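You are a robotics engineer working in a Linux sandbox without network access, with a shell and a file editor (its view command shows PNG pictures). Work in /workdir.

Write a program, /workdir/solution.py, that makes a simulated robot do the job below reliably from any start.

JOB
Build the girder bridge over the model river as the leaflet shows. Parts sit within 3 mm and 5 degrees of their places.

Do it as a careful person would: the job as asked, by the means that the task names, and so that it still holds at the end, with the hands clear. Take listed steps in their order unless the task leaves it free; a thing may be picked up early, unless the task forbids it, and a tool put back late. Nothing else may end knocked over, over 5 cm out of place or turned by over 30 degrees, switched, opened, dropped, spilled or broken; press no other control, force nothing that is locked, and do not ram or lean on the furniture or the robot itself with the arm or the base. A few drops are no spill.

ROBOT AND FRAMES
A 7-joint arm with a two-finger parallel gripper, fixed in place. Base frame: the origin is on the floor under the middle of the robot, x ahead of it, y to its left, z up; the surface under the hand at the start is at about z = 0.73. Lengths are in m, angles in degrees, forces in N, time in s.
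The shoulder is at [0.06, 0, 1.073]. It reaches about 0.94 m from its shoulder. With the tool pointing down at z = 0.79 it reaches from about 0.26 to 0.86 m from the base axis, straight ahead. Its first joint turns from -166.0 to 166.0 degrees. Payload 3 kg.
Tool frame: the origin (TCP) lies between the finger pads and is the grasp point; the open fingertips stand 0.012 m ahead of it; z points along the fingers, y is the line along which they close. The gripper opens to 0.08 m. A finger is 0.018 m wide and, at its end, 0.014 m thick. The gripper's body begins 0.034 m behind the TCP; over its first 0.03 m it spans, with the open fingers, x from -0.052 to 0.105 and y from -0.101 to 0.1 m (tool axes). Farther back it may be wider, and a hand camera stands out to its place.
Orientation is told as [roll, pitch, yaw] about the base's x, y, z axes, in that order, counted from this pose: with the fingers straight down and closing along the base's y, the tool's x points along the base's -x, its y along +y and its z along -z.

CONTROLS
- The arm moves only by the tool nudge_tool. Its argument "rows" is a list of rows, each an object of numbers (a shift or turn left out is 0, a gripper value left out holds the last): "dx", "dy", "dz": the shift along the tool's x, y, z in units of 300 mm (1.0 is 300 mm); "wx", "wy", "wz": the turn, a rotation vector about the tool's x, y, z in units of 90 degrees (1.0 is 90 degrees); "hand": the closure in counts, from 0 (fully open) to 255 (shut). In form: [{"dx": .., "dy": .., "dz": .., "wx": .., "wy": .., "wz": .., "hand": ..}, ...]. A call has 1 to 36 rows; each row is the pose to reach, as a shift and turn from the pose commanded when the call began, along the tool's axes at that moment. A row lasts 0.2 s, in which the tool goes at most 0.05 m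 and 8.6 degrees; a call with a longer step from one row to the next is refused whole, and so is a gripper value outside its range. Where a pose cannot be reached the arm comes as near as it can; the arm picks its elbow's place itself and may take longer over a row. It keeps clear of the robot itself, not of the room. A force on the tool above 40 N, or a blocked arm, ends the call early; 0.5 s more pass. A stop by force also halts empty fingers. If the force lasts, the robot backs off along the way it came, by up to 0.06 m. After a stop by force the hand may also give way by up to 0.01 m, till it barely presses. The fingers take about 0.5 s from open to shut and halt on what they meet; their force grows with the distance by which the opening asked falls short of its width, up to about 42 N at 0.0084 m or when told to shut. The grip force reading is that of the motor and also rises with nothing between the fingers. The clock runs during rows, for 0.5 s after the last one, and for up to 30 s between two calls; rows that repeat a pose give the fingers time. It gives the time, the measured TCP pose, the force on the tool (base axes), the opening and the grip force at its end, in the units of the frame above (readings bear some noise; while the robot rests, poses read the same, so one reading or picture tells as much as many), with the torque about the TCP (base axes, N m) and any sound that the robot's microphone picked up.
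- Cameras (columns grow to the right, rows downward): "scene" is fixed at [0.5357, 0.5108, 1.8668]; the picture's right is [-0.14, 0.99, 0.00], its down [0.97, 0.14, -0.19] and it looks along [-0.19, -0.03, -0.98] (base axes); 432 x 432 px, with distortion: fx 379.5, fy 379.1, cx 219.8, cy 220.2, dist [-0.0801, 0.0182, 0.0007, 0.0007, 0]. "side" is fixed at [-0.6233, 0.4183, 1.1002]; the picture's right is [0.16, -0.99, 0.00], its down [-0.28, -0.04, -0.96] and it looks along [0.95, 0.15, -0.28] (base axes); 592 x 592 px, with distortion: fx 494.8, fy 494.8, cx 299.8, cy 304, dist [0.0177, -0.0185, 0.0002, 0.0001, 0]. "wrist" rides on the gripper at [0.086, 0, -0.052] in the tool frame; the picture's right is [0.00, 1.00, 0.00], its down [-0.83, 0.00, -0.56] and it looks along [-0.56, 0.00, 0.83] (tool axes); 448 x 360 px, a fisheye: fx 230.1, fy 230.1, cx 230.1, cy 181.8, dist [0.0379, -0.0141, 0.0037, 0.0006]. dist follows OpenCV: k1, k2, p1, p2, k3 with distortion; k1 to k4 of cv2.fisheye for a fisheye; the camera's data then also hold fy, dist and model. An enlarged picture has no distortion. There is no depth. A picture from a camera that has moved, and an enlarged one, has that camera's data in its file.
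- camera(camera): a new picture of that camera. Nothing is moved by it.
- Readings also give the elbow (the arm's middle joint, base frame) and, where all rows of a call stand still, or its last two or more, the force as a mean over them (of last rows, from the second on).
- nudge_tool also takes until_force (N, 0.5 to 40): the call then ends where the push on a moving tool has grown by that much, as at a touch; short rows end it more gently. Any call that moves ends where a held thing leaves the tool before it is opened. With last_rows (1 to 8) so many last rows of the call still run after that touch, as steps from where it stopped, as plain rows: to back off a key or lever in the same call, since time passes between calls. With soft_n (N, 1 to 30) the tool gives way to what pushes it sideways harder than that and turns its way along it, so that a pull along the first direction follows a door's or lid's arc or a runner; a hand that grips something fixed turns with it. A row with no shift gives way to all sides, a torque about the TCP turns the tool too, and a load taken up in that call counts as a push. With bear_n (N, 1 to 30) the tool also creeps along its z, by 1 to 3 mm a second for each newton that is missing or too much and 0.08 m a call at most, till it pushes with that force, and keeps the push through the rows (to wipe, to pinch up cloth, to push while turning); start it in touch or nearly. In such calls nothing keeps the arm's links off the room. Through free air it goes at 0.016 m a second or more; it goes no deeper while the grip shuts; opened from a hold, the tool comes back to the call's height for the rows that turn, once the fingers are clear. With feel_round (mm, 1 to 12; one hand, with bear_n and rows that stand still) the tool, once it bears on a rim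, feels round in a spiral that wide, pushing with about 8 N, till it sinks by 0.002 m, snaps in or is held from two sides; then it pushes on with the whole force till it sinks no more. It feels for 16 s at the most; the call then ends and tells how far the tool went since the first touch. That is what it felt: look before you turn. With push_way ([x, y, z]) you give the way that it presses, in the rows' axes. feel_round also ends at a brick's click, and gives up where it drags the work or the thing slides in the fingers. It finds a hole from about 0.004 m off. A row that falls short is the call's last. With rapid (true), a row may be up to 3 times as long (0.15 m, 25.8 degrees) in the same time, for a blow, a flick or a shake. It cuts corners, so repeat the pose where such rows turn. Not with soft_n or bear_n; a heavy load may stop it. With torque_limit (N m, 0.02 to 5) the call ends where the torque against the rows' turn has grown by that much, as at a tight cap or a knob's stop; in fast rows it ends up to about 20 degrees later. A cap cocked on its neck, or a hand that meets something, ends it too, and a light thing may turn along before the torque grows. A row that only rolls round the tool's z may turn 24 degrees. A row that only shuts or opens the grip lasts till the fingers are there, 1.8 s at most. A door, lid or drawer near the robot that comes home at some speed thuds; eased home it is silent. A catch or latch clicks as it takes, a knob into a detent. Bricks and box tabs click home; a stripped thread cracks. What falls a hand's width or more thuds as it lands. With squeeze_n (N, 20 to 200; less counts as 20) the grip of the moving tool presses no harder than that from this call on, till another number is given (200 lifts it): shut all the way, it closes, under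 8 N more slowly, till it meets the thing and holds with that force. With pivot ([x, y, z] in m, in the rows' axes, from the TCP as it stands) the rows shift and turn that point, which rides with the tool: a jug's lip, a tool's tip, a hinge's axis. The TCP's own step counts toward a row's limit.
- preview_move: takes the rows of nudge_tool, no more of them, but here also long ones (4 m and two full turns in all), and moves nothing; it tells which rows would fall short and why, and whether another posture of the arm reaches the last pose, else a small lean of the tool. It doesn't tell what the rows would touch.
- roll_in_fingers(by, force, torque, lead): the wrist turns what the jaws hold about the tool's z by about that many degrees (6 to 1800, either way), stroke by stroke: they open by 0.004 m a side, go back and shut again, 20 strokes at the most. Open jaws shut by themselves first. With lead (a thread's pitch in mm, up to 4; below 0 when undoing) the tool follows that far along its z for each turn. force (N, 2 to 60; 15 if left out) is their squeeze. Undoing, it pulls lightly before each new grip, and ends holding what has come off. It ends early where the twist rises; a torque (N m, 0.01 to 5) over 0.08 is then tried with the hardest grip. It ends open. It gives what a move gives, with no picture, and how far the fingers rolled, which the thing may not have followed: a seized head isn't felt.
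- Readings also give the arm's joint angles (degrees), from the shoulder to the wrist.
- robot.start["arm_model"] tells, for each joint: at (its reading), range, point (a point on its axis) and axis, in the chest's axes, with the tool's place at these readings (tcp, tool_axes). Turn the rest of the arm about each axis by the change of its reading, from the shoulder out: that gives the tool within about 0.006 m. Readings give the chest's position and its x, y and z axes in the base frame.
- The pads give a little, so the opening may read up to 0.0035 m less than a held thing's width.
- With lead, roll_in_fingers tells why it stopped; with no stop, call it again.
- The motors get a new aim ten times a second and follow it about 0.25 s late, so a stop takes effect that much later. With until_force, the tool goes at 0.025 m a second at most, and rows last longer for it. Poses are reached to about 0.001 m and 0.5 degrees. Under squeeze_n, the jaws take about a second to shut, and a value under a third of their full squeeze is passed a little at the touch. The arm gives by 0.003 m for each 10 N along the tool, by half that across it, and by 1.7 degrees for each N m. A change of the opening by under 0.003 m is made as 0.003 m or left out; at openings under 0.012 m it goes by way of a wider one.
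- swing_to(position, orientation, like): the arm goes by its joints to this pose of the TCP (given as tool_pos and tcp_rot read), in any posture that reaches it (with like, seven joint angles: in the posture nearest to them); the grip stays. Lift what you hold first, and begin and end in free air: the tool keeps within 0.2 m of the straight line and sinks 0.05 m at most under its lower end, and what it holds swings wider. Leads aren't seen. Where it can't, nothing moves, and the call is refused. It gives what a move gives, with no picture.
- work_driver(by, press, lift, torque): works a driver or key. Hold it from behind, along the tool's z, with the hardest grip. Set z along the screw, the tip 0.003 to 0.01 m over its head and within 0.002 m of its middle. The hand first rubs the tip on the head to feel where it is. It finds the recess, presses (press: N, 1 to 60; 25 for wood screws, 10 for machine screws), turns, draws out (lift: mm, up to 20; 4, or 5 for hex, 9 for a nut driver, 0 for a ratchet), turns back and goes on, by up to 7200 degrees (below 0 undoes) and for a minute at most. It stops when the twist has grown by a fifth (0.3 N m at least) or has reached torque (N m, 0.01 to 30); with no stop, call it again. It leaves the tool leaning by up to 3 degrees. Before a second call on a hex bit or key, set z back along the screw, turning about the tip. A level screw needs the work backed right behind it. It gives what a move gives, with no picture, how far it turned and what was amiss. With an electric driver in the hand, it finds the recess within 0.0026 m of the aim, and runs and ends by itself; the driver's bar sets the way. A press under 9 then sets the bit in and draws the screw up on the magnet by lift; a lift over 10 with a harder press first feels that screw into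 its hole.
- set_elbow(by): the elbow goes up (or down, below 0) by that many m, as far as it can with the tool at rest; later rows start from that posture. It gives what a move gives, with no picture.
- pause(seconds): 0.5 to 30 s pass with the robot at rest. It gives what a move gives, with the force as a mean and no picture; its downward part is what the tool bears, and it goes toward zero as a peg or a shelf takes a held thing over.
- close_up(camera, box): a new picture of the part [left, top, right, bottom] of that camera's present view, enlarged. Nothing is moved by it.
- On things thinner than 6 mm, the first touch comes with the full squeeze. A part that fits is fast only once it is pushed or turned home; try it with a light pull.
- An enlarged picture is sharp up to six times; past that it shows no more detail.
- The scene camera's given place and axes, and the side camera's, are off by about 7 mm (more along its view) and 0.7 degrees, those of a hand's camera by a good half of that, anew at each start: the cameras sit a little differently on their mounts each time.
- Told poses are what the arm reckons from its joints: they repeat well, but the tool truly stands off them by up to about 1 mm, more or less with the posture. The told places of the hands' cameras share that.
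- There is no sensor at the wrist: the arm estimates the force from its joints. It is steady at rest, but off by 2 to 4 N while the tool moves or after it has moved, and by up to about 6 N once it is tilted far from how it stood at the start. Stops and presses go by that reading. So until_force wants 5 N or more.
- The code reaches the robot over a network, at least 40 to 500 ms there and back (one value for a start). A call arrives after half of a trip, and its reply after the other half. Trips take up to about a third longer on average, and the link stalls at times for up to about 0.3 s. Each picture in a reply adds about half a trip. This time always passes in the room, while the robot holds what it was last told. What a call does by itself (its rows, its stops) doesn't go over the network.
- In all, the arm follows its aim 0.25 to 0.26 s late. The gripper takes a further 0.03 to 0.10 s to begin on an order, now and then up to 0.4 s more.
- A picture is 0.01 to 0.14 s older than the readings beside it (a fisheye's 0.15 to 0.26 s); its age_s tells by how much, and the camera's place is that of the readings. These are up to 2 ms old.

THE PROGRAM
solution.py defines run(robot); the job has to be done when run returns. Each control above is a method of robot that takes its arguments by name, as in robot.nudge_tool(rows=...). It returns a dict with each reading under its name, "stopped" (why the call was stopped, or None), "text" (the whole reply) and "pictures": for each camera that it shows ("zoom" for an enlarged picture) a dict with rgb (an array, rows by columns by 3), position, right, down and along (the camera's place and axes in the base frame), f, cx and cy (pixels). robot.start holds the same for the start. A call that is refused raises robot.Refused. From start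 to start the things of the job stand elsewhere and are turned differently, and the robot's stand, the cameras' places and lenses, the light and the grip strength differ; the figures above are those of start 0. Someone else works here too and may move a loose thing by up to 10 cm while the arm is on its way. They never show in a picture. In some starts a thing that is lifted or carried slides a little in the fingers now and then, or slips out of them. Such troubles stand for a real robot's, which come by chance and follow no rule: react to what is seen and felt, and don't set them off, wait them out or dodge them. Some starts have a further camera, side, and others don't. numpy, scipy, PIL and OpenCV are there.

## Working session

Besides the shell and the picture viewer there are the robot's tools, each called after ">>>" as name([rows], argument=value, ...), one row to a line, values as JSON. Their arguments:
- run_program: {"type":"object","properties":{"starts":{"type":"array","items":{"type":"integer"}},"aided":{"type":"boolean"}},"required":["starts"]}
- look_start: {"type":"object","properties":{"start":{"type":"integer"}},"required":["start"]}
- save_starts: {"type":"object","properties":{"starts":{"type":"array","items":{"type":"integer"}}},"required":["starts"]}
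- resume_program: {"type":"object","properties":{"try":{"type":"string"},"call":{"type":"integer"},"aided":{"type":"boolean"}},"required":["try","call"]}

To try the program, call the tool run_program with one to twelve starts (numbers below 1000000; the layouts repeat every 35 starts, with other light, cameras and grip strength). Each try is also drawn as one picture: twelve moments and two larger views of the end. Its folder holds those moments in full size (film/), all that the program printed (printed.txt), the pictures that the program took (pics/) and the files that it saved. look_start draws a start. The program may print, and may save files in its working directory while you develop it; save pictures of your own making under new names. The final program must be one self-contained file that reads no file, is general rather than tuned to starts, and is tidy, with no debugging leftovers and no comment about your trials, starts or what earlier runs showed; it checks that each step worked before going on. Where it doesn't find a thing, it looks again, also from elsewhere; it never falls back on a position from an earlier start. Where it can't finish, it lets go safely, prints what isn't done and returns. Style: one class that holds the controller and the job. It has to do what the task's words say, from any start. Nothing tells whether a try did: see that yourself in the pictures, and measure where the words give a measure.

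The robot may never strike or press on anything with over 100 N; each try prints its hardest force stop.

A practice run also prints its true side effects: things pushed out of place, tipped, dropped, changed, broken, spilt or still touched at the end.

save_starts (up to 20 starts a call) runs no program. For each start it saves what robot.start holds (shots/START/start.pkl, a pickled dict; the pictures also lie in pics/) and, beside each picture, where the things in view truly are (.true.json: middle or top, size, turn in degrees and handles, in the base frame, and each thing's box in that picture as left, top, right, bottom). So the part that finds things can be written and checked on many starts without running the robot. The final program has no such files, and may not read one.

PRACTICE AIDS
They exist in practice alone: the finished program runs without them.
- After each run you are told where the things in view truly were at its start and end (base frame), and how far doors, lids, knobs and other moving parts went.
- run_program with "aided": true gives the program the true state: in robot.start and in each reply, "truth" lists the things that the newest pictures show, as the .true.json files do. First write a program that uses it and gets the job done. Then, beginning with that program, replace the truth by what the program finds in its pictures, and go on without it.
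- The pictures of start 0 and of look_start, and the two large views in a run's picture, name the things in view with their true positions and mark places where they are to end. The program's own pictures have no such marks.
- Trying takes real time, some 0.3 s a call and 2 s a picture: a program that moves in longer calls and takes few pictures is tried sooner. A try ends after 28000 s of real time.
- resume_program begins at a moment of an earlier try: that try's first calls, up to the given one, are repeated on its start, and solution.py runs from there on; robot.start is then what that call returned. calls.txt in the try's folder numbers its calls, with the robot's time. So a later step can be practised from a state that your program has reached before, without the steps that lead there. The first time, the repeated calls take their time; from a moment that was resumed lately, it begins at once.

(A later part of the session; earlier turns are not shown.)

```bash
cd /workdir; sed -n 1,430p src/e_main.py
```

```text
# ---------------------------------------------------------------- the job

def crosswise(x, z):
    return shift(x, 0, z) @ turn(Z, 90)


# The leaflet's steps: each part with its place on the base and the depth to which it engages.
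STEPS = [Record(shape=shape, place=place, depth=depth) for shape, places, depth in (
    (PIER, [crosswise(x, 15) for x in (-85, 85)], 9),
    (CAP, [crosswise(x, 61) for x in (-85, 85)], 9),
    (GIRDER, [shift(0, y, 65) for y in (-30, 30)], 13),
    (BEAM, [crosswise(x, 90) for x in (-96, 96, -32, 32)], 13),
    (TRACK, [shift(0, 0, 99)], 11),
    (RAILING, [shift(0, y, 100) for y in (-45, 45)], 10)) for place in places]
DECK = assembly([(step.shape, step.place) for step in STEPS if step.shape is BEAM or step.shape is TRACK])
KINDS = (PIER, CAP, GIRDER, BEAM, TRACK, RAILING)
HALF_TURNS = (np.eye(4), turn(Z, 180))
HOLDERS = {GIRDER.name: shift(0, 116, 8), RAILING.name: shift(0, 74, 9)}

# Parts of the wrist camera's view.
WIDE, MIDDLE, NEAR = [30, 10, 430, 300], [110, 10, 350, 250], [70, 10, 390, 290]

SAFE_LEVEL = TABLE + 75
TOPS = TABLE + np.array([0.4, 8.4, 15.4])
TOUCH = 7.0
MOST_TROUBLES = 14

# Ways for a part to lie: its roll, its pitch and the height of its lowest point over the table.
EVERYDAY_RESTS = [(0, 0, 6), (90, 0, 4), (12, 0, 1), (0, 12, 1)]
FALLEN_RESTS = [*product(range(0, 181, 30), (0, 15, -15, 40, -40), (2, 15)), (0, 90, 6), (0, 70, 4), (90, 70, 4)]
PERCHED_RESTS = [*product(range(0, 181, 45), (0, 15, -15), range(30, 121, 15)),
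                 *product(range(0, 181, 45), (35, -35, 60, -60), (15, 35, 60))]


def board_under(girder):
    """The board that holds a girder along its far side."""
    options = [levelled(girder) @ half @ shift(y=-116) for half in HALF_TURNS]
    return min(options, key=lambda pose: np.linalg.norm(pose[:3, 3] - SHOULDER))


def settled(shape, pose):
    """The pose of a part made level on the top that it seems to rest on, or None if it doesn't."""
    up = np.round(pose[2, :3])
    height = apply(pose, shape.middle)[2] - abs(up) @ (shape.high - shape.middle)
    level = min(TOPS, key=lambda top: abs(top - height))
    if abs(level - height) > 3.5 or unit(up) @ pose[2, :3] < np.cos(np.radians(3.5)) or abs(up).sum() != 1:
        return None
    middle = frame(apply(pose, shape.middle))
    return middle @ shift(z=level - height) @ turn(np.degrees(np.cross(pose[:3, :3] @ up, Z))) @ inv(middle) @ pose


def squared(pose, grasp):
    """A part's pose in the tool's frame once the jaws have squared and centred it."""
    pose = turn(np.degrees(np.cross(pose[:3, :3] @ np.round(grasp[:3, 1]), Y))) @ pose
    return shift(y=-apply(pose, grasp[:3, 3])[1]) @ pose


class BridgeBuilder:
    """Moves the arm, keeps track of where everything is, and builds the bridge."""

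    def __init__(self, robot):
        self.robot = robot
        self.offset = np.eye(4)
        self.note(robot.start)
        self.camera_on_hand = inv(self.tool) @ camera_of(robot.start['pictures']['wrist'])
        self.mount = np.eye(4)
        self.base = None
        self.boards, self.room_things = [], [(TABLE_TOP, shift(z=TABLE))]
        self.loose, self.built, self.pending = [], [], list(STEPS)
        self.held = None
        self.focus = self.tool
        self.dead_ends = []
        self.chance = np.random.default_rng(0)

    # ------------------------------------------------------------ what is known

    def note(self, reply):
        """Takes the tool's pose, the opening and the joint angles from a reply."""
        axes = Rotation.from_euler('xyz', reply['tcp_rot'], degrees=True).as_matrix() @ TOOL_DOWN
        self.tool = frame(np.multiply(reply['tool_pos'], 1000), axes) @ self.offset
        self.opening = reply['width'] * 1000
        self.joints = np.array(reply['joint angles'])
        return reply

    def bridge(self):
        if self.base is None:
            return []
        return [(BASE, self.base)] + [(step.shape, self.base @ step.place) for step in self.built]

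    def fixtures(self):
        return self.bridge() + [(BOARD, pose) for pose in self.boards]

    def things(self, but=None):
        """Everything on the table, as (shape, pose) pairs."""
        return self.fixtures() + [(part.shape, part.pose) for part in without(self.loose, but)]

    def obstacles(self, but=None):
        return boxes_of(self.things(but) + self.room_things)

    def missing(self, shape, score=0.0):
        """How many parts of a kind are still needed, and not found with at least this score."""
        return (sum(step.shape is shape for step in self.pending)
                - sum(part.shape is shape and part.score >= score for part in self.loose))

    def missing_kinds(self):
        return [shape for shape in KINDS if self.missing(shape, 0.48) > 0]

    def holders(self, shape):
        return [board @ HOLDERS[shape.name] for board in self.boards if shape.name in HOLDERS]

    def seats(self, shape):
        """The places where a part of this kind reaches into a holder or into the bridge."""
        return self.holders(shape) + [self.base @ step.place for step in self.pending if step.shape is shape]

    def load(self, tool):
        return [(self.held.shape, tool @ self.held.pose)] if self.held else []

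    # ------------------------------------------------------------ moving

    def follow(self, poses, opening=None, **options):
        """Moves the tool through the poses; gives the reason if it was stopped."""
        stopped = None
        while poses and not stopped:
            rows, poses = rows_of(self.tool, poses[:24]), poses[24:]
            if opening is not None:
                rows[0]['hand'] = float(np.clip(255 * (1 - opening / 80), 0, 255))
            stopped = self.note(self.robot.nudge_tool(rows=rows, **options))['stopped']
            if poses and np.any(np.greater(gap(self.tool, poses[0]), (49, 8.5))):
                poses = blend(self.tool, poses[0]) + poses[1:]
        if self.held and (self.opening < 2.5 or 'left the tool' in (stopped or '')):
            name, self.held, self.focus = self.held.shape.name, None, self.tool
            raise RuntimeError(f'the {name} has slipped from the fingers')
        return stopped

    def go(self, poses, opening=None):
        """A move through free air, which has to arrive."""
        stopped = self.follow(poses + poses[-1:], opening)
        if abs(self.joints[2]) > 30 and not stopped and not strain(self.tool):
            self.note(self.robot.set_elbow(by=0.1))
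        if not stopped and 3 < gap(self.tool, poses[-1])[0] < 30:
            stopped = self.follow(blend(self.tool, poses[-1], 15, 4) + poses[-1:])
        distance, angle = gap(self.tool, poses[-1])
        if stopped or distance > 5 or angle > 3:
            raise RuntimeError(stopped or 'the arm fell short of its aim')

    def feel_to(self, tool):
        """A slow move that ends at a touch; gives the height that was left to go."""
        self.follow(blend(self.tool, tool, 10, 2), until_force=TOUCH)
        return self.tool[2, 3] - tool[2, 3]

    def lowest(self, tool):
        """The height of the lowest point of the hand and of what it holds."""
        centres, axes, halves = boxes_of([(make_hand(self.opening), tool)] + self.load(tool))
        return (centres[:, 2] - (abs(axes[:, 2]) * halves).sum(1)).min()

    def above(self, tool, level=SAFE_LEVEL):
        """The tool pose raised until nothing of the hand or its load is below the level."""
        return raised(tool, max(level - self.lowest(tool), 0))

    def headroom(self, tool, hand, obstacles):
        """How much the tool has to be raised to pass over the things, and what room it lacks even then."""
        margin = 12 + self.held.shape.high[0] / 10 if self.held else 0
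        least = max((TABLE + 22 + margin if self.held else SAFE_LEVEL) - self.lowest(tool), 0)
        options = []
        for height in least + np.arange(0, 260, 8):
            pose = raised(tool, height)
            spare = room(hand, [pose], obstacles) - (8 if self.held else 15)
            for shape, carried in self.load(pose):
                # A part that hangs on its end may slide down a long way before it leaves the fingers.
                sag = max(apply(carried, shape.vertices)[..., 2].max() - pose[2, 3] - margin, 0)
                boxes = boxes_of([(shape, carried), (shape, shift(z=-sag) @ carried)])
                spare = min(spare, clearance(boxes, obstacles).min() - margin)
            options.append((height, max(-spare, 0)))
            if spare >= 0:
                break
        return min(options, key=lambda option: option[0] / 40 + option[1])

    def untangle(self):
        """Turns a wrist that has flipped over back again, high above the table."""
        self.follow(blend(self.tool, self.above(self.tool, TABLE + 170), 20))
        for share in (0.8, 0):
            roll, twist = share * self.joints[4], share * (self.joints[6] + 45) - 45
            goal = np.array([heading(self.base[:3, 3] - SHOULDER), -30, 0, 150, roll, 45, twist])
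            steps = np.linspace(self.joints, goal, int(abs(goal - self.joints).sum() / 6) + 2)
            self.follow([tool_by_joints(self.robot.start['arm_model'], joints) for joints in steps])

    def travel(self, goal, opening=None):
        """Goes to a pose, or as little above it as the things allow, on a low way that clears them."""
        if abs(self.joints[4]) > 115:
            self.untangle()
        obstacles, hand = self.obstacles(), make_hand(round(max(self.opening, opening or 0)))
        routes = []
        for late in (0, 1, -1):
            poses = [self.tool] + [within_reach(pose) for pose in blend(self.tool, goal, 32, 7.5, late)]
            heights, lacks = np.array([self.headroom(pose, hand, obstacles) for pose in poses]).T
            routes.append((lacks.max() + lacks.mean(), poses, heights))
            if lacks.max() < 2:
                break
        _, poses, heights = min(routes, key=lambda route: route[0])
        rank = np.arange(len(poses))
        ramps = heights - 25 * np.maximum(abs(rank - rank[:, None]) - 1, 0)
        corners = [raised(pose, height) for pose, height in zip(poses, ramps.max(1))]
        corners = [self.tool, corners[0], *corners, raised(poses[-1], heights[-1])]
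        self.go([pose for start, end in zip(corners, corners[1:]) for pose in blend(start, end)], opening)

    def reachable(self, tools):
        """Asks the arm whether it could pass through these poses in turn."""
        poses = [pose for start, end in zip([self.tool] + tools, tools) for pose in blend(start, end, 400, 60)]
        return not self.robot.preview_move(rows=rows_of(self.tool, poses)).get('would fall short')

    # ------------------------------------------------------------ looking

    def photograph_scene(self):
        height, width = self.robot.start['pictures']['scene']['rgb'].shape[:2]
        return make_view(self.robot.close_up(camera='scene', box=[0, 0, width, height])['pictures']['zoom'])

    def photograph(self, box):
        """A picture by the wrist camera, whose told place also brings the tool's pose up to date."""
        view = make_view(self.robot.close_up(camera='wrist', box=box)['pictures']['zoom'], self.mount)
        reading, self.tool = self.tool @ inv(self.offset), view.told @ inv(self.camera_on_hand)
        self.offset = inv(reading) @ self.tool
        view.hand = [(make_hand(self.opening, with_camera=False), self.tool)]
        return view

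    def magnify(self, point):
        """A much enlarged picture of a point, from where the hand is."""
        lens, ray = self.robot.start['pictures']['wrist'], unit(apply(inv(self.tool @ self.camera_on_hand), point))
        pixel = (lens['cx'], lens['cy']) + lens['f'] * np.arccos(ray[2]) * unit(ray[:2])
        middle = np.clip(pixel, 65, np.subtract(lens['rgb'].shape[1::-1], 65)).astype(int)
        return self.photograph([*(middle - 65).tolist(), *(middle + 65).tolist()])

    def best_viewpoint(self, options):
        """Out of (cost, tool pose) pairs, the cheapest pose that the arm can reach."""
        for cost, tool in sorted(options, key=lambda option: option[0])[:8]:
            if cost < 25 and self.reachable([tool]):
                return tool
        raise RuntimeError('the camera cannot be brought to look there')

    def look(self, target, distance, twist=0, lean=0, apart=0):
        """Pictures a point from above: by choice with this twist and lean, and this far from the last viewpoint."""
        obstacles, options = self.obstacles(), []
        for turned, leaned in product((0, 30, -30, 60, -60, 100, -100, 140, -140, 180), (0, 12, -12, 24, -24, 36, 48)):
            axes = (tool_at(np.r_[target, twist + turned, 0, 0, 0]) @ turn(Y, 21 - lean - leaned))[:3, :3]
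            tool = frame(target - axes @ (CAMERA + distance * unit(np.array([-0.385, 0, 1]))), axes)
            cramped = max(20 - room(make_hand(80), [tool], obstacles), 0) + max(SAFE_LEVEL - self.lowest(tool), 0)
            alike = max(apart - np.linalg.norm(apply(tool, CAMERA) - apply(self.tool, CAMERA)), 0)
            options.append((strain(tool) + cramped + alike / 15 + abs(turned) / 100 + abs(leaned) / 12, tool))
        self.travel(self.best_viewpoint(options), 80)
        return self.photograph(MIDDLE)

    def look_twice(self, point, distance=400):
        target = np.r_[point[:2], TABLE]
        return [self.look(target, distance, lean=22), self.look(target, distance, apart=0.35 * distance)]

    def look_aside(self, tool, opening=None):
        """A close picture of the place of a grasp, from an angle that shows the flank of the part."""
        obstacles, hand = self.obstacles(), make_hand(80)
        options = []
        for roll, pitch, yaw in product((28, -28), (0, 12, -12, 24, -24), (0, 30, -30)):
            pose = within_reach(self.above(backed(tool @ turn(tool[2, :3], yaw) @ turn(Y, pitch) @ turn(X, roll), 85)))
            options.append((strain(pose) + (abs(pitch) + abs(yaw)) / 20 - room(hand, [pose], obstacles) / 10, pose))
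        self.travel(self.best_viewpoint(options), opening)
        return self.photograph(NEAR)

    def look_closely(self, tool, opening=None):
        """Two close pictures of the place of a grasp: from the side, then along the fingers."""
        aside = self.look_aside(tool, opening)
        self.travel(self.above(backed(tool, 55)))
        return [aside, self.photograph(NEAR)]

    def overlook(self, point, farthest):
        """A wide picture from high up, taken on the way from the shoulder to a point."""
        toward = (point - SHOULDER) * (1, 1, 0)
        spot = SHOULDER + unit(toward) * min(max(np.linalg.norm(toward) - 20, 400), farthest)
        self.travel(self.above(tool_at(np.r_[spot, 0, 0, 8, 0]), TABLE + 330), 80)
        return self.photograph(WIDE)

    def glances(self, view):
        """A picture, and then as many more to the left and the right as are asked for."""
        ahead = self.tool[:3, 3] - SHOULDER
        yield view
        for angle in (0, 30, -30, 60, -60):
            yield self.overlook(SHOULDER + apply(turn(Z, angle), ahead), 450)

    def find_base(self, first):
        """The rough pose of the base, from a first picture or from further ones."""
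        for view in self.glances(first):
            for found in detect([view], BASE, [shift(z=TABLE)], self.tool[:3, 3], 700, 5, doubt=(20, 20, 8, 1, 1, 10)):
                if found.score > (0.2 if self.built else 0.4):
                    halves = [levelled(found.pose) @ half for half in HALF_TURNS]
                    return min(halves, key=lambda pose: gap(pose, self.tool if self.base is None else self.base)[1])
        raise RuntimeError('the base is nowhere to be seen')

    def find_leaflet(self, view):
        """The leaflet, which leans away from the robot, or None."""
        doubt, fits = (30, 30, 15, 0.5, 0.5, 10), []
        for found in detect([view], LEAFLET, [shift(z=TABLE) @ LEAFLET_LEAN], self.tool[:3, 3], 800, 8, doubt=doubt):
            middle = frame(apply(found.pose, LEAFLET.middle))
            if found.pose[:2, 1] @ (middle[:3, 3] - SHOULDER)[:2] < 0:
                # Its outline looks much the same the other way round.
                found = best_fit(LEAFLET, [middle @ turn(Z, 180) @ inv(middle) @ found.pose], [view], doubt, (15, 40))
            fits.append(found)
        best = max(fits, key=lambda found: found.score, default=None)
        return levelled(best.pose) @ LEAFLET_LEAN if best and best.score > 0.3 else None

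    def find_boards(self, first):
        """Finds the two boards by the girders that stand along their far sides."""
        for view in self.glances(first):
            for girder in detect([view], GIRDER, [shift(z=TABLE + 8)], self.base[:3, 3], 600, 4, 6, LYING):
                board = board_under(girder.pose)
                if girder.score > 0.15 and all(gap(board, pose)[0] > 250 for pose in self.boards + [self.base]):
                    self.boards.append(board)
            if len(self.boards) >= 2:
                break
        self.boards = sorted(self.boards[:2], key=lambda pose: -heading(pose[:3, 3] - SHOULDER))

    def survey(self):
        """Finds the base, the leaflet, the boards, the wall and the parts."""
        self.base, self.boards, self.loose, self.room_things = None, [], [], self.room_things[:1]
        scene = self.photograph_scene()
        self.base = self.find_base(scene)
        overview = self.overlook(self.base[:3, 3], 600)
        self.base = self.find_base(overview)
        for view in (scene, self.photograph_scene(), overview):
            leaflet = self.find_leaflet(view)
            if leaflet is not None:
                leaflet = fit(LEAFLET, leaflet, [overview], (15, 15, 1, 0.5, 0.5, 1.5), 15).pose
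                self.room_things.append((LEAFLET, leaflet))
                break
        self.calibrate(overview)
        self.find_boards(overview)
        surveyed = [self.survey_board(index) for index in range(len(self.boards))]
        kinds = self.missing_kinds()
        for views, centre in surveyed:
            self.take_stock(views, centre, 260, kinds, EVERYDAY_RESTS)
        for _, centre in surveyed:
            if any(self.missing(shape, 0.3) > 0 for shape in KINDS):
                self.rescan(centre, 200)

    def calibrate(self, overview):
        """Learns how the camera truly sits on the hand, from views of the base with the wrist turned."""
        views = [overview]
        for twist, lean in ((50, 15), (-45, -10), (-135, 20)):
            views.append(self.look(apply(self.base, BASE.middle), 250, twist, lean))
            for view in views:
                view.camera = view.told @ self.mount
            result = fit(BASE, levelled(self.base), views, ON_TABLE, 8, mount_doubt=(4, 4, 6, 0.5, 0.5, 0.5))
            self.base, self.mount = result.pose, result.mount
        if result.match < 0.3:
            raise RuntimeError('the base looks different from view to view')

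    def survey_board(self, index):
        """Measures a board, what stands in its holders and the wall beside it; gives the pictures and their centre."""
        board = self.boards[index]
        centre = apply(board, np.array([0, -30, 0]))
        views = self.look_twice(centre)
        for girder in detect(views, GIRDER, [shift(z=TABLE + 8)], apply(board, 116 * Y), 50, count=1)[:1]:
            board = board_under(girder.pose)
        board = self.boards[index] = fit(BOARD, board, views, (1, 1, 0.3, 0.1, 0.1, 0.3), 1.5).pose
        wall = find_wall(self.photograph(WIDE), board, np.sign(board[:3, 0] @ (board[:3, 3] - self.base[:3, 3])))
        if wall is not None:
            self.room_things.append((WALL, wall))
        self.take_stock(views, centre, 260)
        return views, centre

    def take_stock(self, views, centre, reach, kinds=(), rests=()):
        """Brings the list of loose parts up to date with pictures of the things around a centre."""
        fixtures, found = self.fixtures(), []
        ground = boxes_of(self.room_things[:1] + [(BOARD, pose) for pose in self.boards])
        for part in self.loose:
            again = best_fit(part.shape, [part.pose], views, UNMOVED, others=fixtures)
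            found.append(again if np.linalg.norm(part.pose[:2, 3] - centre[:2]) < reach and again.count > 60 else part)
        for shape, holder in [(shape, holder) for shape in KINDS for holder in self.holders(shape)]:
            part = best_fit(shape, [holder], views, UNMOVED, others=fixtures)
            if part.score > 0.2 and part.count > 150:
                part.score, part.merit = part.score + 0.3, part.merit + 0.05
                found.append(part)
        for shape in kinds:
            poses = [resting(shape, roll, pitch, TABLE + height) for roll, pitch, height in rests]
            fits = detect(views, shape, poses, centre, reach, others=fixtures)
            for part in [polish(one, views, fixtures) for one in fits[:3]] + fits[3:]:
                # From afar, shadows make a part seem to have sunk into what it rests on.
                depth = -clearance(boxes_of([(shape, part.pose)]), ground).min()
                part.pose = shift(z=np.clip(depth - 3, 0, 5)) @ part.pose
                found.append(part)
        for step in self.pending[:2] if kinds else []:
            starts = [self.base @ step.place @ shift(x, 0, 3) for x in (0, 9, -9, 18, -18)]
            found.append(best_fit(step.shape, starts, views, LYING, (2, 5), others=fixtures))
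        self.loose = []
        for part in sorted(found, key=lambda part: -part.merit):
            contact = clearance(boxes_of([(part.shape, part.pose)]), self.obstacles()).min()
            sunk = any(gap(part.pose, seat)[0] < 10 for seat in self.seats(part.shape))
            if part.score > 0.26 and self.missing(part.shape) > 0 and (sunk or -4.5 < contact < 5) and all(
                    gap(part.pose, other.pose)[0] > 8 for other in self.loose if other.shape is part.shape):
                self.loose.append(part)

    def search(self, shape):
        """Looks for a part that is missing: where the hand last worked, then all over the table."""
        toward = self.base[:3, 3] - SHOULDER
        spots = [pose[:3, 3] for pose in [*self.boards, self.base, self.focus]]
        for spot in spots + [SHOULDER + apply(turn(Z, angle), toward) for angle in (25, -25, 55, -55)]:
            self.rescan(spot, 200)
            if any(part.shape is shape for part in self.loose):
                return
        raise RuntimeError(f'no {shape.name} is to be seen')

    def rescan(self, spot, reach):
        """Looks again at the things around a spot, where parts may have come to lie in any way."""
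        views = self.look_twice(spot, 340)
        from_bridge = np.linalg.norm(spot[:2] - self.base[:2, 3])
        if from_bridge < 240:
            self.inspect(views if from_bridge < 60 else self.look_twice(self.base[:3, 3], 340))
        self.take_stock(views, spot, reach)
        for rests in (EVERYDAY_RESTS, FALLEN_RESTS, PERCHED_RESTS)[:3 if from_bridge < 240 else 2]:
            self.take_stock(views, spot, reach, self.missing_kinds(), rests)

    def check_base(self, views):
        """Measures where the base stands, by all that is built on it."""
        whole = assembly([(BASE, np.eye(4))] + [(step.shape, step.place) for step in self.built])
        starts = [(0, 0, 0, 1.5), (0, 0, 0, 4), (2.5, 0, 0, 2), (-2.5, 0, 0, 2), (0, 2.5, 0, 2), (0, -2.5, 0, 2),
                  (0, 0, 1, 2), (0, 0, -1, 2)]
        result = max((fit(whole, levelled(self.base) @ shift(x, y) @ turn(Z, angle), views, ON_TABLE, spread,
                          others=self.load(self.tool)) for x, y, angle, spread in starts), key=lambda one: one.match)
        if result.match > 0.3:
            self.base = result.pose
        return result.match > 0.3

    def footing(self, views):
        """The pose of the base alone, and the deck's offset on it, which play and leaning girders allow."""
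        starts, poses = [(0, 0), (2, 0), (-2, 0), (0, 2), (0, -2), (0, 4), (0, -4)], []
```

```bash
cd /workdir; sed -n 430,840p src/e_main.py
```

```text
        starts, poses = [(0, 0), (2, 0), (-2, 0), (0, 2), (0, -2), (0, 4), (0, -4)], []
        for shape, names in ((BASE, [BASE.name]), (DECK, [BEAM.name, TRACK.name])):
            others = [thing for thing in self.bridge() + self.load(self.tool) if thing[0].name not in names]
            results = [fit(shape, self.base @ shift(x, y), views, SLID, 1.5, self.base, others) for x, y in starts]
            best = max(results, key=lambda result: result.match)
            if best.count < 90 or best.match < 0.4:
                return self.base, np.zeros(2)
            poses.append(best.pose)
        return poses[0], (inv(poses[0]) @ poses[1])[:2, 3]

    def misfit(self, step, views):
        """How far a part is from the place of this step, as a share of what is allowed; nan if the place isn't seen."""
        expected = self.base @ step.place
        others = [thing for thing in self.bridge() if gap(thing[1], expected)[0] > 1]
        slips = [(0, 0, 0), (0, 4, 0), (0, 4, 2.5), (0, 4, -2.5)] + [(x, 2, 0) for x in (6, -6, 12, -12, 18, -18)]
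        starts = [expected @ shift(x, 0, z) @ turn(Y, pitch) for x, z, pitch in slips]
        result = best_fit(step.shape, starts, views, (2, 2, 2, 2, 2, 2), axes=expected, others=others)
        if result.count < 60:
            return np.nan
        if result.match < (0.3 if result.colour > 0.3 else 0.5):
            return np.inf
        errors = apply(result.pose, step.shape.vertices) - apply(expected, step.shape.vertices)
        return max(np.linalg.norm(errors, axis=2).max() / 4.2, np.linalg.norm(errors.mean((0, 1))) / 2.8,
                   np.linalg.norm(self.footing(views)[1]) / 2.5 if step is STEPS[-1] else 0)

    def judge(self, step, views):
        """The misfit of a step's part. Where it seems only a little amiss, a close look decides."""
        misfit = self.misfit(step, views)
        if 1 < misfit < 2.5:
            tools = [self.base @ step.place @ half @ frame(Z * step.shape.high, TOOL_DOWN) for half in HALF_TURNS]
            views = self.look_closely(min(tools, key=lambda tool: strain(tool) + gap(tool, self.tool)[1] / 90))
            self.check_base(views)
            misfit = self.misfit(step, views)
        return misfit

    def inspect(self, views):
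        """Checks the base and the parts that nothing covers; those that don't sit right are to be built in again."""
        if not self.check_base(views):
            self.base = self.find_base(self.overlook(self.base[:3, 3], 600))
            self.check_base(views)
        uppermost = max(self.built, key=lambda step: step.place[2, 3], default=None)
        for step in self.built:
            if (step.shape is uppermost.shape or step.shape is TRACK) and self.judge(step, views) > 1:
                self.built = without(self.built, step)
        self.pending = [step for step in STEPS if all(step is not done for done in self.built)]
        if self.pending and self.judge(self.pending[0], views) < 1:
            self.built.append(self.pending.pop(0))

    # ------------------------------------------------------------ planning

    def plans(self, part, goals, options, extras=0):
        """Grasps, out of these options, that take a part from where it lies to one of the goals; the best first."""
        if not goals or not options:
            return []
        around, elsewhere = self.obstacles(), self.obstacles(part)
        grasp_costs, widths, poses = options
        picks, drops = part.pose @ poses, np.array(goals)[:, None] @ poses
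        turning = abs(twist_of(picks) - twist_of(self.tool)) + abs(twist_of(picks) - twist_of(drops))
        tried = sum(abs(tools - tool)[..., :3, :].dot([40, 40, 40, 1]).sum(-1) < radius
                    for tools in (picks, drops) for tool, radius in self.dead_ends)
        at_pick, at_drop = (np.maximum(strain(tools), strain(backed(tools, 55))) for tools in (picks, drops))
        costs = grasp_costs + 3 * tried + at_pick + at_drop + turning / 600 + np.reshape(extras, (-1, 1))
        slack = shift(z=0.4 if part.shape is TRACK else 0)

        @cache
        def fingers_room(k):
            between_jaws = picks[k, None, :3, 3], picks[k, None, :3, :3], np.array([[PAD_HALF, widths[k] / 2, 10]])
            if clearance(between_jaws, elsewhere)[0] < -1:
                return -np.inf, None
            return max((min(room(make_hand(opening), [picks[k], backed(picks[k], 30)], around), 0) - loss
                        - risk(picks[k], opening, elsewhere), opening)
                       for opening, loss in ((widths[k] + 14, 0), (widths[k] + 7, 0.3)) if opening <= 80)

        plans, limit, tries = [], 25 + np.min(extras) / 2, 0
        for index in np.argsort(costs, axis=None):
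            goal, k = divmod(index, len(poses))
            if costs[goal, k] > limit or tries > 800:
                break
            spare, opening = fingers_room(k)
            if spare > -4:
                drop, tries = slack @ drops[goal, k], tries + 1
                tight = min(room(make_hand(widths[k] + 6), [drop, backed(drop, 30)], elsewhere), 0)
                if tight > -3:
                    plans.append(Record(cost=costs[goal, k] - spare - tight, part=part, goal=goals[goal], step=None,
                                        rough=False, grasp=poses[k], width=widths[k], opening=opening))
                    limit = min(limit, plans[-1].cost + 0.7)
        return sorted(plans, key=lambda plan: plan.cost)

    def berths(self, part, attitudes):
        """Free places, on the boards or between them, where a part can rest with one of these rolls and pitches."""
        shape, obstacles = part.shape, self.obstacles(part)
        if shape.name in HOLDERS and attitudes == [(0, 0)]:
            poses = [holder @ half for holder in self.holders(shape) for half in HALF_TURNS]
            return [pose for pose in poses if all(gap(pose, other.pose)[0] > 20 for other in self.loose)]
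        post = make_solid([block(25, 25, (3, 100))])
        spots = [board @ shift(x, y, 8) for board in self.boards for x in (-70, 0, 70) for y in (-100, -50, 0)]
        spots.sort(key=lambda spot: gap(spot, part.pose)[0] / 20 + np.linalg.norm(spot[:3, 3] - SHOULDER) / 10
                   - clearance(boxes_of([(post, spot)]), obstacles, 80).min())
        if len(self.boards) == 2:
            spots.insert(0, frame(np.mean([apply(board, -115 * Y) for board in self.boards], axis=0)))
        rests = [resting(shape, *attitude, 0.4) for attitude in attitudes]
        poses = (spot @ turn(Z, angle) @ rest for spot in spots for angle in range(0, 360, 30) for rest in rests)

        def fit_for_it(pose):
            # A long, thin part that stands on its end may topple, and must then still come to lie on a board.
            if slender(shape) and abs(pose[2, 0]) > 0.9:
                toppled = apply(pose, shape.middle + np.outer((1, -1), 140 * Y))
                on_boards = [(abs(apply(inv(board), toppled))[:, :2] < 165).all(1) for board in self.boards]
                if not np.any(on_boards, axis=0).all() or np.linalg.norm(toppled - SHOULDER, axis=1).max() > 800:
                    return False
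            return clearance(boxes_of([(shape, shift(z=12) @ pose)]), obstacles).min() > 11

        return list(islice(filter(fit_for_it, poses), 36 * len(rests)))

    def plans_by_berth(self, part, goals, roll):
        """Grasps that put a part down where it can be taken to a goal: upright, or on its end if it has fallen."""
        berths = self.berths(part, [(0, 90), (0, -90)] if roll else [(0, 0)])
        lying, upright, onward = part.pose, grasps(part.shape, 0), []
        for part.pose in berths:
            onward.append(min((plan.cost for plan in self.plans(part, goals, upright)), default=np.inf))
        part.pose = lying
        return self.plans(part, berths, grasps(part.shape, roll), np.add(onward, 3))

    def plans_to_clear(self, part):
        """Grasps that merely take a part, as it lies, to a free place: any one, so that a second try differs."""
        roll, plans = roll_of(part.pose), []
        berths = self.berths(part, [(roll, 0)])
        extras = 10 + self.chance.random(len(berths))
        for angle in range(int(round(roll / 15)) * 15 - 30, int(round(roll / 15)) * 15 + 31, 15):
            plans += self.plans(part, berths, grasps(part.shape, angle), extras + abs(angle - roll) / 15)
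            slant = (angle + 90) % 180 - 90
            if slender(part.shape) and 0 < abs(slant) <= 60:
                options = grasps(part.shape, angle - slant, slant)
                plans += self.plans(part, berths, options, extras + (abs(angle - roll) + abs(slant)) / 15)
        for plan in plans:
            plan.rough = True
        return plans

    def transfers(self, part, step):
        """Plans for the next transfer of a part on its way into the bridge, or out of the way; the best first."""
        if part.shape is not step.shape:
            return sorted(self.plans_to_clear(part), key=lambda plan: plan.cost)
        goals = [self.base @ step.place @ half for half in HALF_TURNS]
        roll = 0 if abs(part.pose[2, 0]) > 0.9 else 90 * round(roll_of(part.pose) / 90)
        plans = [] if roll else self.plans(part, goals, grasps(part.shape, 0))
        for plan in plans:
            plan.step = step
        if all(plan.cost > 8 for plan in plans):
            plans += self.plans_by_berth(part, goals, roll)
        if all(plan.cost > 18 for plan in plans) and (not plans or settled(part.shape, part.pose) is None):
            plans += self.plans_to_clear(part)
        return sorted(plans, key=lambda plan: plan.cost + 8 * plan.rough)

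    def plan_for(self, part, step):
        """The best transfer of a part that the arm can make, or None."""
        for _ in range(6):
            plans = self.transfers(part, step)
            for plan in plans[:4]:
                pick, drop = part.pose @ plan.grasp, plan.goal @ plan.grasp
                way = [backed(pick, 55), pick, raised(pick, 100), raised(drop, 50), drop, backed(drop, 55)]
                if self.reachable(way):
                    return plan
                self.dead_ends.append((drop if self.reachable(way[:3]) else pick, 45))
            if not plans:
                break
        return None

    # ------------------------------------------------------------ handling

    def locate(self, part, views):
        """Corrects a loose part's pose from close pictures; tells whether it is still there."""
        shape, others = part.shape, self.things(part)
        steps = [(0, 0), (0, 3), (0, -3)] + [(x, 0) for x in (4.5, -4.5, 9, -9, 18, -18)]
        best = best_fit(shape, [part.pose @ shift(*step) for step in steps], views, LYING, others=others)
        if (slender(shape) and best.match < 0.6) or (shape is PIER and best.pose[2, 2] < 0.7):
            # From afar, it is easily taken for one that lies the other way round.
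            rival = best_fit(shape, [swung(shape, best.pose, 180 * X)], views, LYING, (2, 4), others=others)
            best = rival if rival.merit > (1.3 if slender(shape) else 1) * abs(best.merit) else best
        latest = fit(shape, best.pose, views[-1:], UNMOVED, 0.5, others=others)
        if best.count < 100 or best.match < (0.35 if best.colour > 0.3 else 0.55) or latest.match < 0.33:
            return False
        part.pose, level = best.pose, settled(shape, best.pose)
        if level is not None:
            result = fit(shape, level, views, (5, 5, 0.3, 0.1, 0.1, 5), 1.5, others=others)
            if result.support > 0.9 * best.support:
                part.pose = result.pose
        return True

    def neighbours(self, parts):
        """The other loose parts that lie within a finger's width of these, the nearest first."""
        boxes = boxes_of([(part.shape, part.pose) for part in parts])
        others = [(clearance(boxes_of([(other.shape, other.pose)]), boxes).min(), other)
                  for other in self.loose if other.shape is not parts[0].shape]
        return [other for distance, other in sorted(others, key=lambda pair: pair[0]) if distance < 25]

    def approach(self, step, stuck):
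        """Brings the open hand over a part for this step or, if stuck, over one that hems it in; gives the plan."""
        parts = sorted((part for part in self.loose if part.shape is step.shape),
                       key=lambda part: gap(part.pose, self.base @ step.place)[0] / 2000 - part.pose[2, 2])
        for part in parts + self.neighbours(parts) * stuck:
            self.focus = part.pose
            for looks in range(4):
                plan, expected = self.plan_for(part, step), part.pose
                if plan is None:
                    break
                if not self.locate(part, self.look_closely(expected @ plan.grasp, plan.opening)):
                    self.dead_ends.append((expected @ plan.grasp, 20))
                    raise RuntimeError(f'the {part.shape.name} is not where it was')
                if max(gap(expected, part.pose)) < 4 and (looks or not plan.rough):
                    return plan
        raise RuntimeError(f'there is no way to grip the {step.shape.name}')

    def pick(self, plan):
        """Grips a part as planned, checks the grip by its width, and lifts the part a little."""
        part = plan.part
        tool = part.pose @ plan.grasp
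        self.go(blend(self.tool, backed(tool, 45)))
        self.dead_ends.append((tool, 20))
        if self.feel_to(tool) > 2.5:
            raise RuntimeError(f'the fingers met something beside the {part.shape.name}')
        self.follow([self.tool] * 2, 0, squeeze_n=40)
        # Jaws that come at a slant may square the part only once it is lifted.
        slack = 2.5 + 20 * np.sort(abs(plan.grasp[:3, 1]))[1]
        if self.opening < 2.5 or not (plan.rough or -4 < self.opening - plan.width < slack):
            raise RuntimeError(f'the fingers did not close on the {part.shape.name}')
        self.dead_ends.pop()
        self.loose, pose = without(self.loose, part), inv(self.tool) @ part.pose
        self.held = Record(shape=part.shape, pose=pose if plan.rough else squared(pose, plan.grasp), rough=plan.rough,
                           grip=plan.grasp[:3, 3], origin=part.pose)
        self.go(blend(self.tool, raised(self.tool, 22), 8))

    def check_hold(self, view):
        """Measures how the held part sits in the fingers, where it may have slid; tells whether it could."""
        held = self.held
        if held.shape is RAILING and abs(held.pose[1, 1]) > 0.99:
            # From above, a railing's bars show only how it lies sideways; a slide shows on the face of its end.
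            pose = fit(RAILING, self.tool @ held.pose, [view], (0.01, 1, 0.01, 0.4, 0.01, 0.4), 1.2, self.tool).pose
            hold, near_end = inv(self.tool) @ pose, RAILING.middle + X * RAILING.high * np.sign(held.pose[0, 0])
            view = self.magnify(apply(pose, near_end))
            best = fit_held(RAILING_ENDS, hold, self.tool, [view], partial(end_face_match, view))
        else:
            best = fit_held(held.shape, held.pose, self.tool, [view])
        if best.match < 0.42:
            return False
        # The jaws centre what they hold, which shows where their middle truly is.
        aside = shift(y=apply(inv(self.tool) @ best.pose, held.grip)[1] * (abs(held.pose[1, 1]) > 0.99))
        self.tool, self.offset = self.tool @ aside, self.offset @ aside
        self.camera_on_hand = inv(aside) @ self.camera_on_hand
        held.pose = inv(self.tool) @ best.pose
        return True

    def let_go(self):
        """Opens the fingers as wide as there is room for, and draws them back."""
        obstacles, self.held, away = self.obstacles(), None, backed(self.tool, 55)
        openings = [min(round(self.opening) + play, 80) for play in (7, 12, 20)]
        opening = max(openings, key=lambda width: min(room(make_hand(width), [self.tool], obstacles), 0) + width / 50)
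        self.follow([self.tool] * 2, opening)
        self.go(blend(self.tool, away, 14))

    def straighten(self):
        """With a seated railing in the fingers, pushes the deck back over the middle of the base."""
        for _ in range(3):
            views = [self.photograph(NEAR)]
            if not self.check_base(views):
                break
            base, offset = self.footing(views)
            # Lengthwise, a push on one side shears the deck, so there the railing's own offset counts.
            offset[0] = (inv(base) @ self.tool @ self.held.pose)[0, 3]
            if np.linalg.norm(offset) < 1:
                break
            push = levelled(base)[:3, :2] @ -offset
            self.follow([frame(push) @ self.tool] * 2)
            self.base = frame(push / 2) @ self.base

    def build_in(self, step, goal):
        """Lowers the held part into its place, lets go, and checks that it sits right."""
        place, self.focus = inv(self.base) @ goal, goal

        def aim(height):
            return shift(z=height) @ self.base @ place @ inv(self.held.pose)

        def measure():
            view = self.photograph(NEAR)
            if not self.check_hold(view):
                raise RuntimeError(f'the {step.shape.name} cannot be made out in the fingers')
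            return self.check_base([view])

        def seated():
            if self.tool[2, 3] - aim(0)[2, 3] < 2.1:
                return True
            measure()
            distance, angle = gap(self.tool @ self.held.pose, self.base @ place)
            return distance < 3.6 and angle < 1.5

        def feel_round():
            self.follow([self.tool] * 3, bear_n=9, feel_round=2, push_way=(-self.tool[2, :3]).tolist())
            return seated()

        self.travel(aim(step.depth + 10))
        if not measure():
            raise RuntimeError('the base is not where it was')
        for attempt in range(4):
            for _ in range(3):
                self.feel_to(aim(step.depth + 4))
                measure()
                distance, angle = gap(self.tool, aim(step.depth + 4))
                if distance < 1.5 and angle < 0.7:
                    break
            self.follow([aim(step.depth + 2)] * 2)
            self.feel_to(aim(0.6))
            if seated() or (attempt and feel_round()):
                break
            self.go(blend(self.tool, shift(z=step.depth + 2) @ self.tool, 8))
        else:
            raise RuntimeError(f'the {step.shape.name} does not go home')
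        if step.shape is TRACK:
            # The fingertips have come down on the girders, and would drag them over as they open.
            self.follow([shift(z=1.6) @ self.tool] * 2)
        elif step.shape is RAILING:
            self.straighten()
        tool = self.tool
        self.let_go()
        self.built.append(self.pending.pop(0))
        views = [self.photograph(NEAR), self.look_aside(tool)]
        if not (self.check_base(views) and self.judge(step, views) < 1):
            raise RuntimeError(f'the {step.shape.name} does not seem to sit right')

    def set_down(self, goal):
        """Puts the held part down on a board: by sight as far as it shows, then by touch."""
        self.focus = goal
        self.travel(goal @ inv(self.held.pose))
        for height in (18, 6):
            seen = not self.held.rough and self.check_hold(self.photograph(NEAR))
            tool = goal @ inv(self.held.pose)
            self.feel_to(shift(z=height) @ tool)
        self.feel_to(shift(z=-4 if seen else -12) @ tool)
        part = Record(shape=self.held.shape, pose=self.tool @ self.held.pose, score=0.5, merit=0.1)
        self.let_go()
        self.loose.append(part)
        return seen

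    def free_hand(self):
        """Puts down what the hand holds, opens it and takes it up, clear of everything."""
        if self.held:
            self.follow(blend(self.tool, raised(self.tool, 15), 8))
            part = Record(shape=self.held.shape, pose=self.tool @ self.held.pose)
            berths = self.berths(part, [(90 * round(roll_of(part.pose) / 90), 0)])
            plans = self.plans(part, berths, [np.zeros(1), [self.opening], inv(self.held.pose)[None]])
            self.set_down(plans[0].goal if plans else self.held.origin)
        elif self.opening > 2.5:
            self.follow([self.tool] * 2, self.opening + 7)
        self.follow(blend(self.tool, self.above(self.tool, TABLE + 170), 20))
        if strain(self.tool) > 1:
            self.follow(blend(self.tool, frame(0.2 * (SHOULDER - self.tool[:3, 3])) @ self.tool))

    def recover(self, thorough):
        """After a mishap: frees the hand and looks at the place where it happened, if need be at all the rest too."""
        mishap, holding = self.focus, self.held is not None
        self.free_hand()
        for pose in self.boards * thorough + [self.focus] * holding + [mishap]:
            self.rescan(pose[:3, 3], 200)

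    def advance(self, stuck):
        """Takes the next part one transfer nearer to its place."""
        step = self.pending[0]
        if not any(part.shape is step.shape for part in self.loose):
            return self.search(step.shape)
        plan = self.approach(step, stuck)
        self.pick(plan)
        if plan.step:
            self.build_in(step, plan.goal)
        elif not self.set_down(plan.goal):
            self.rescan(plan.goal[:3, 3], 200)
        if not self.pending:
            self.inspect(self.look_twice(self.base[:3, 3], 340))

    def build(self):
        """Surveys the table and works through the steps; after a mishap, it looks anew and carries on from there."""
        surveyed, amiss, troubles = False, False, []
        for _ in range(6 * len(STEPS)):
            setbacks = troubles.count(len(self.built))
            try:
                if not surveyed:
                    self.survey()
                elif amiss:
                    self.recover(thorough=setbacks % 3 == 0)
                else:
                    self.advance(stuck=setbacks > 1)
                surveyed, amiss = True, False
            except (RuntimeError, self.robot.Refused) as trouble:
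                amiss = True
                troubles.append(len(self.built))
                print(f'Trouble: {trouble}.')
            if len(troubles) > MOST_TROUBLES or not (self.pending or amiss):
                break

    def run(self):
        """Builds the bridge. However that ends, the hand is freed and what is left undone is told."""
        for stage in (self.build, self.free_hand):
            try:
                stage()
            except Exception as trouble:
                print(f'Stopped: {trouble}.')
        undone = ', '.join(step.shape.name for step in self.pending)
        print(f'Not built in: {undone}.' if undone else 'The bridge is built.')


def run(robot):
    BridgeBuilder(robot).run()
```

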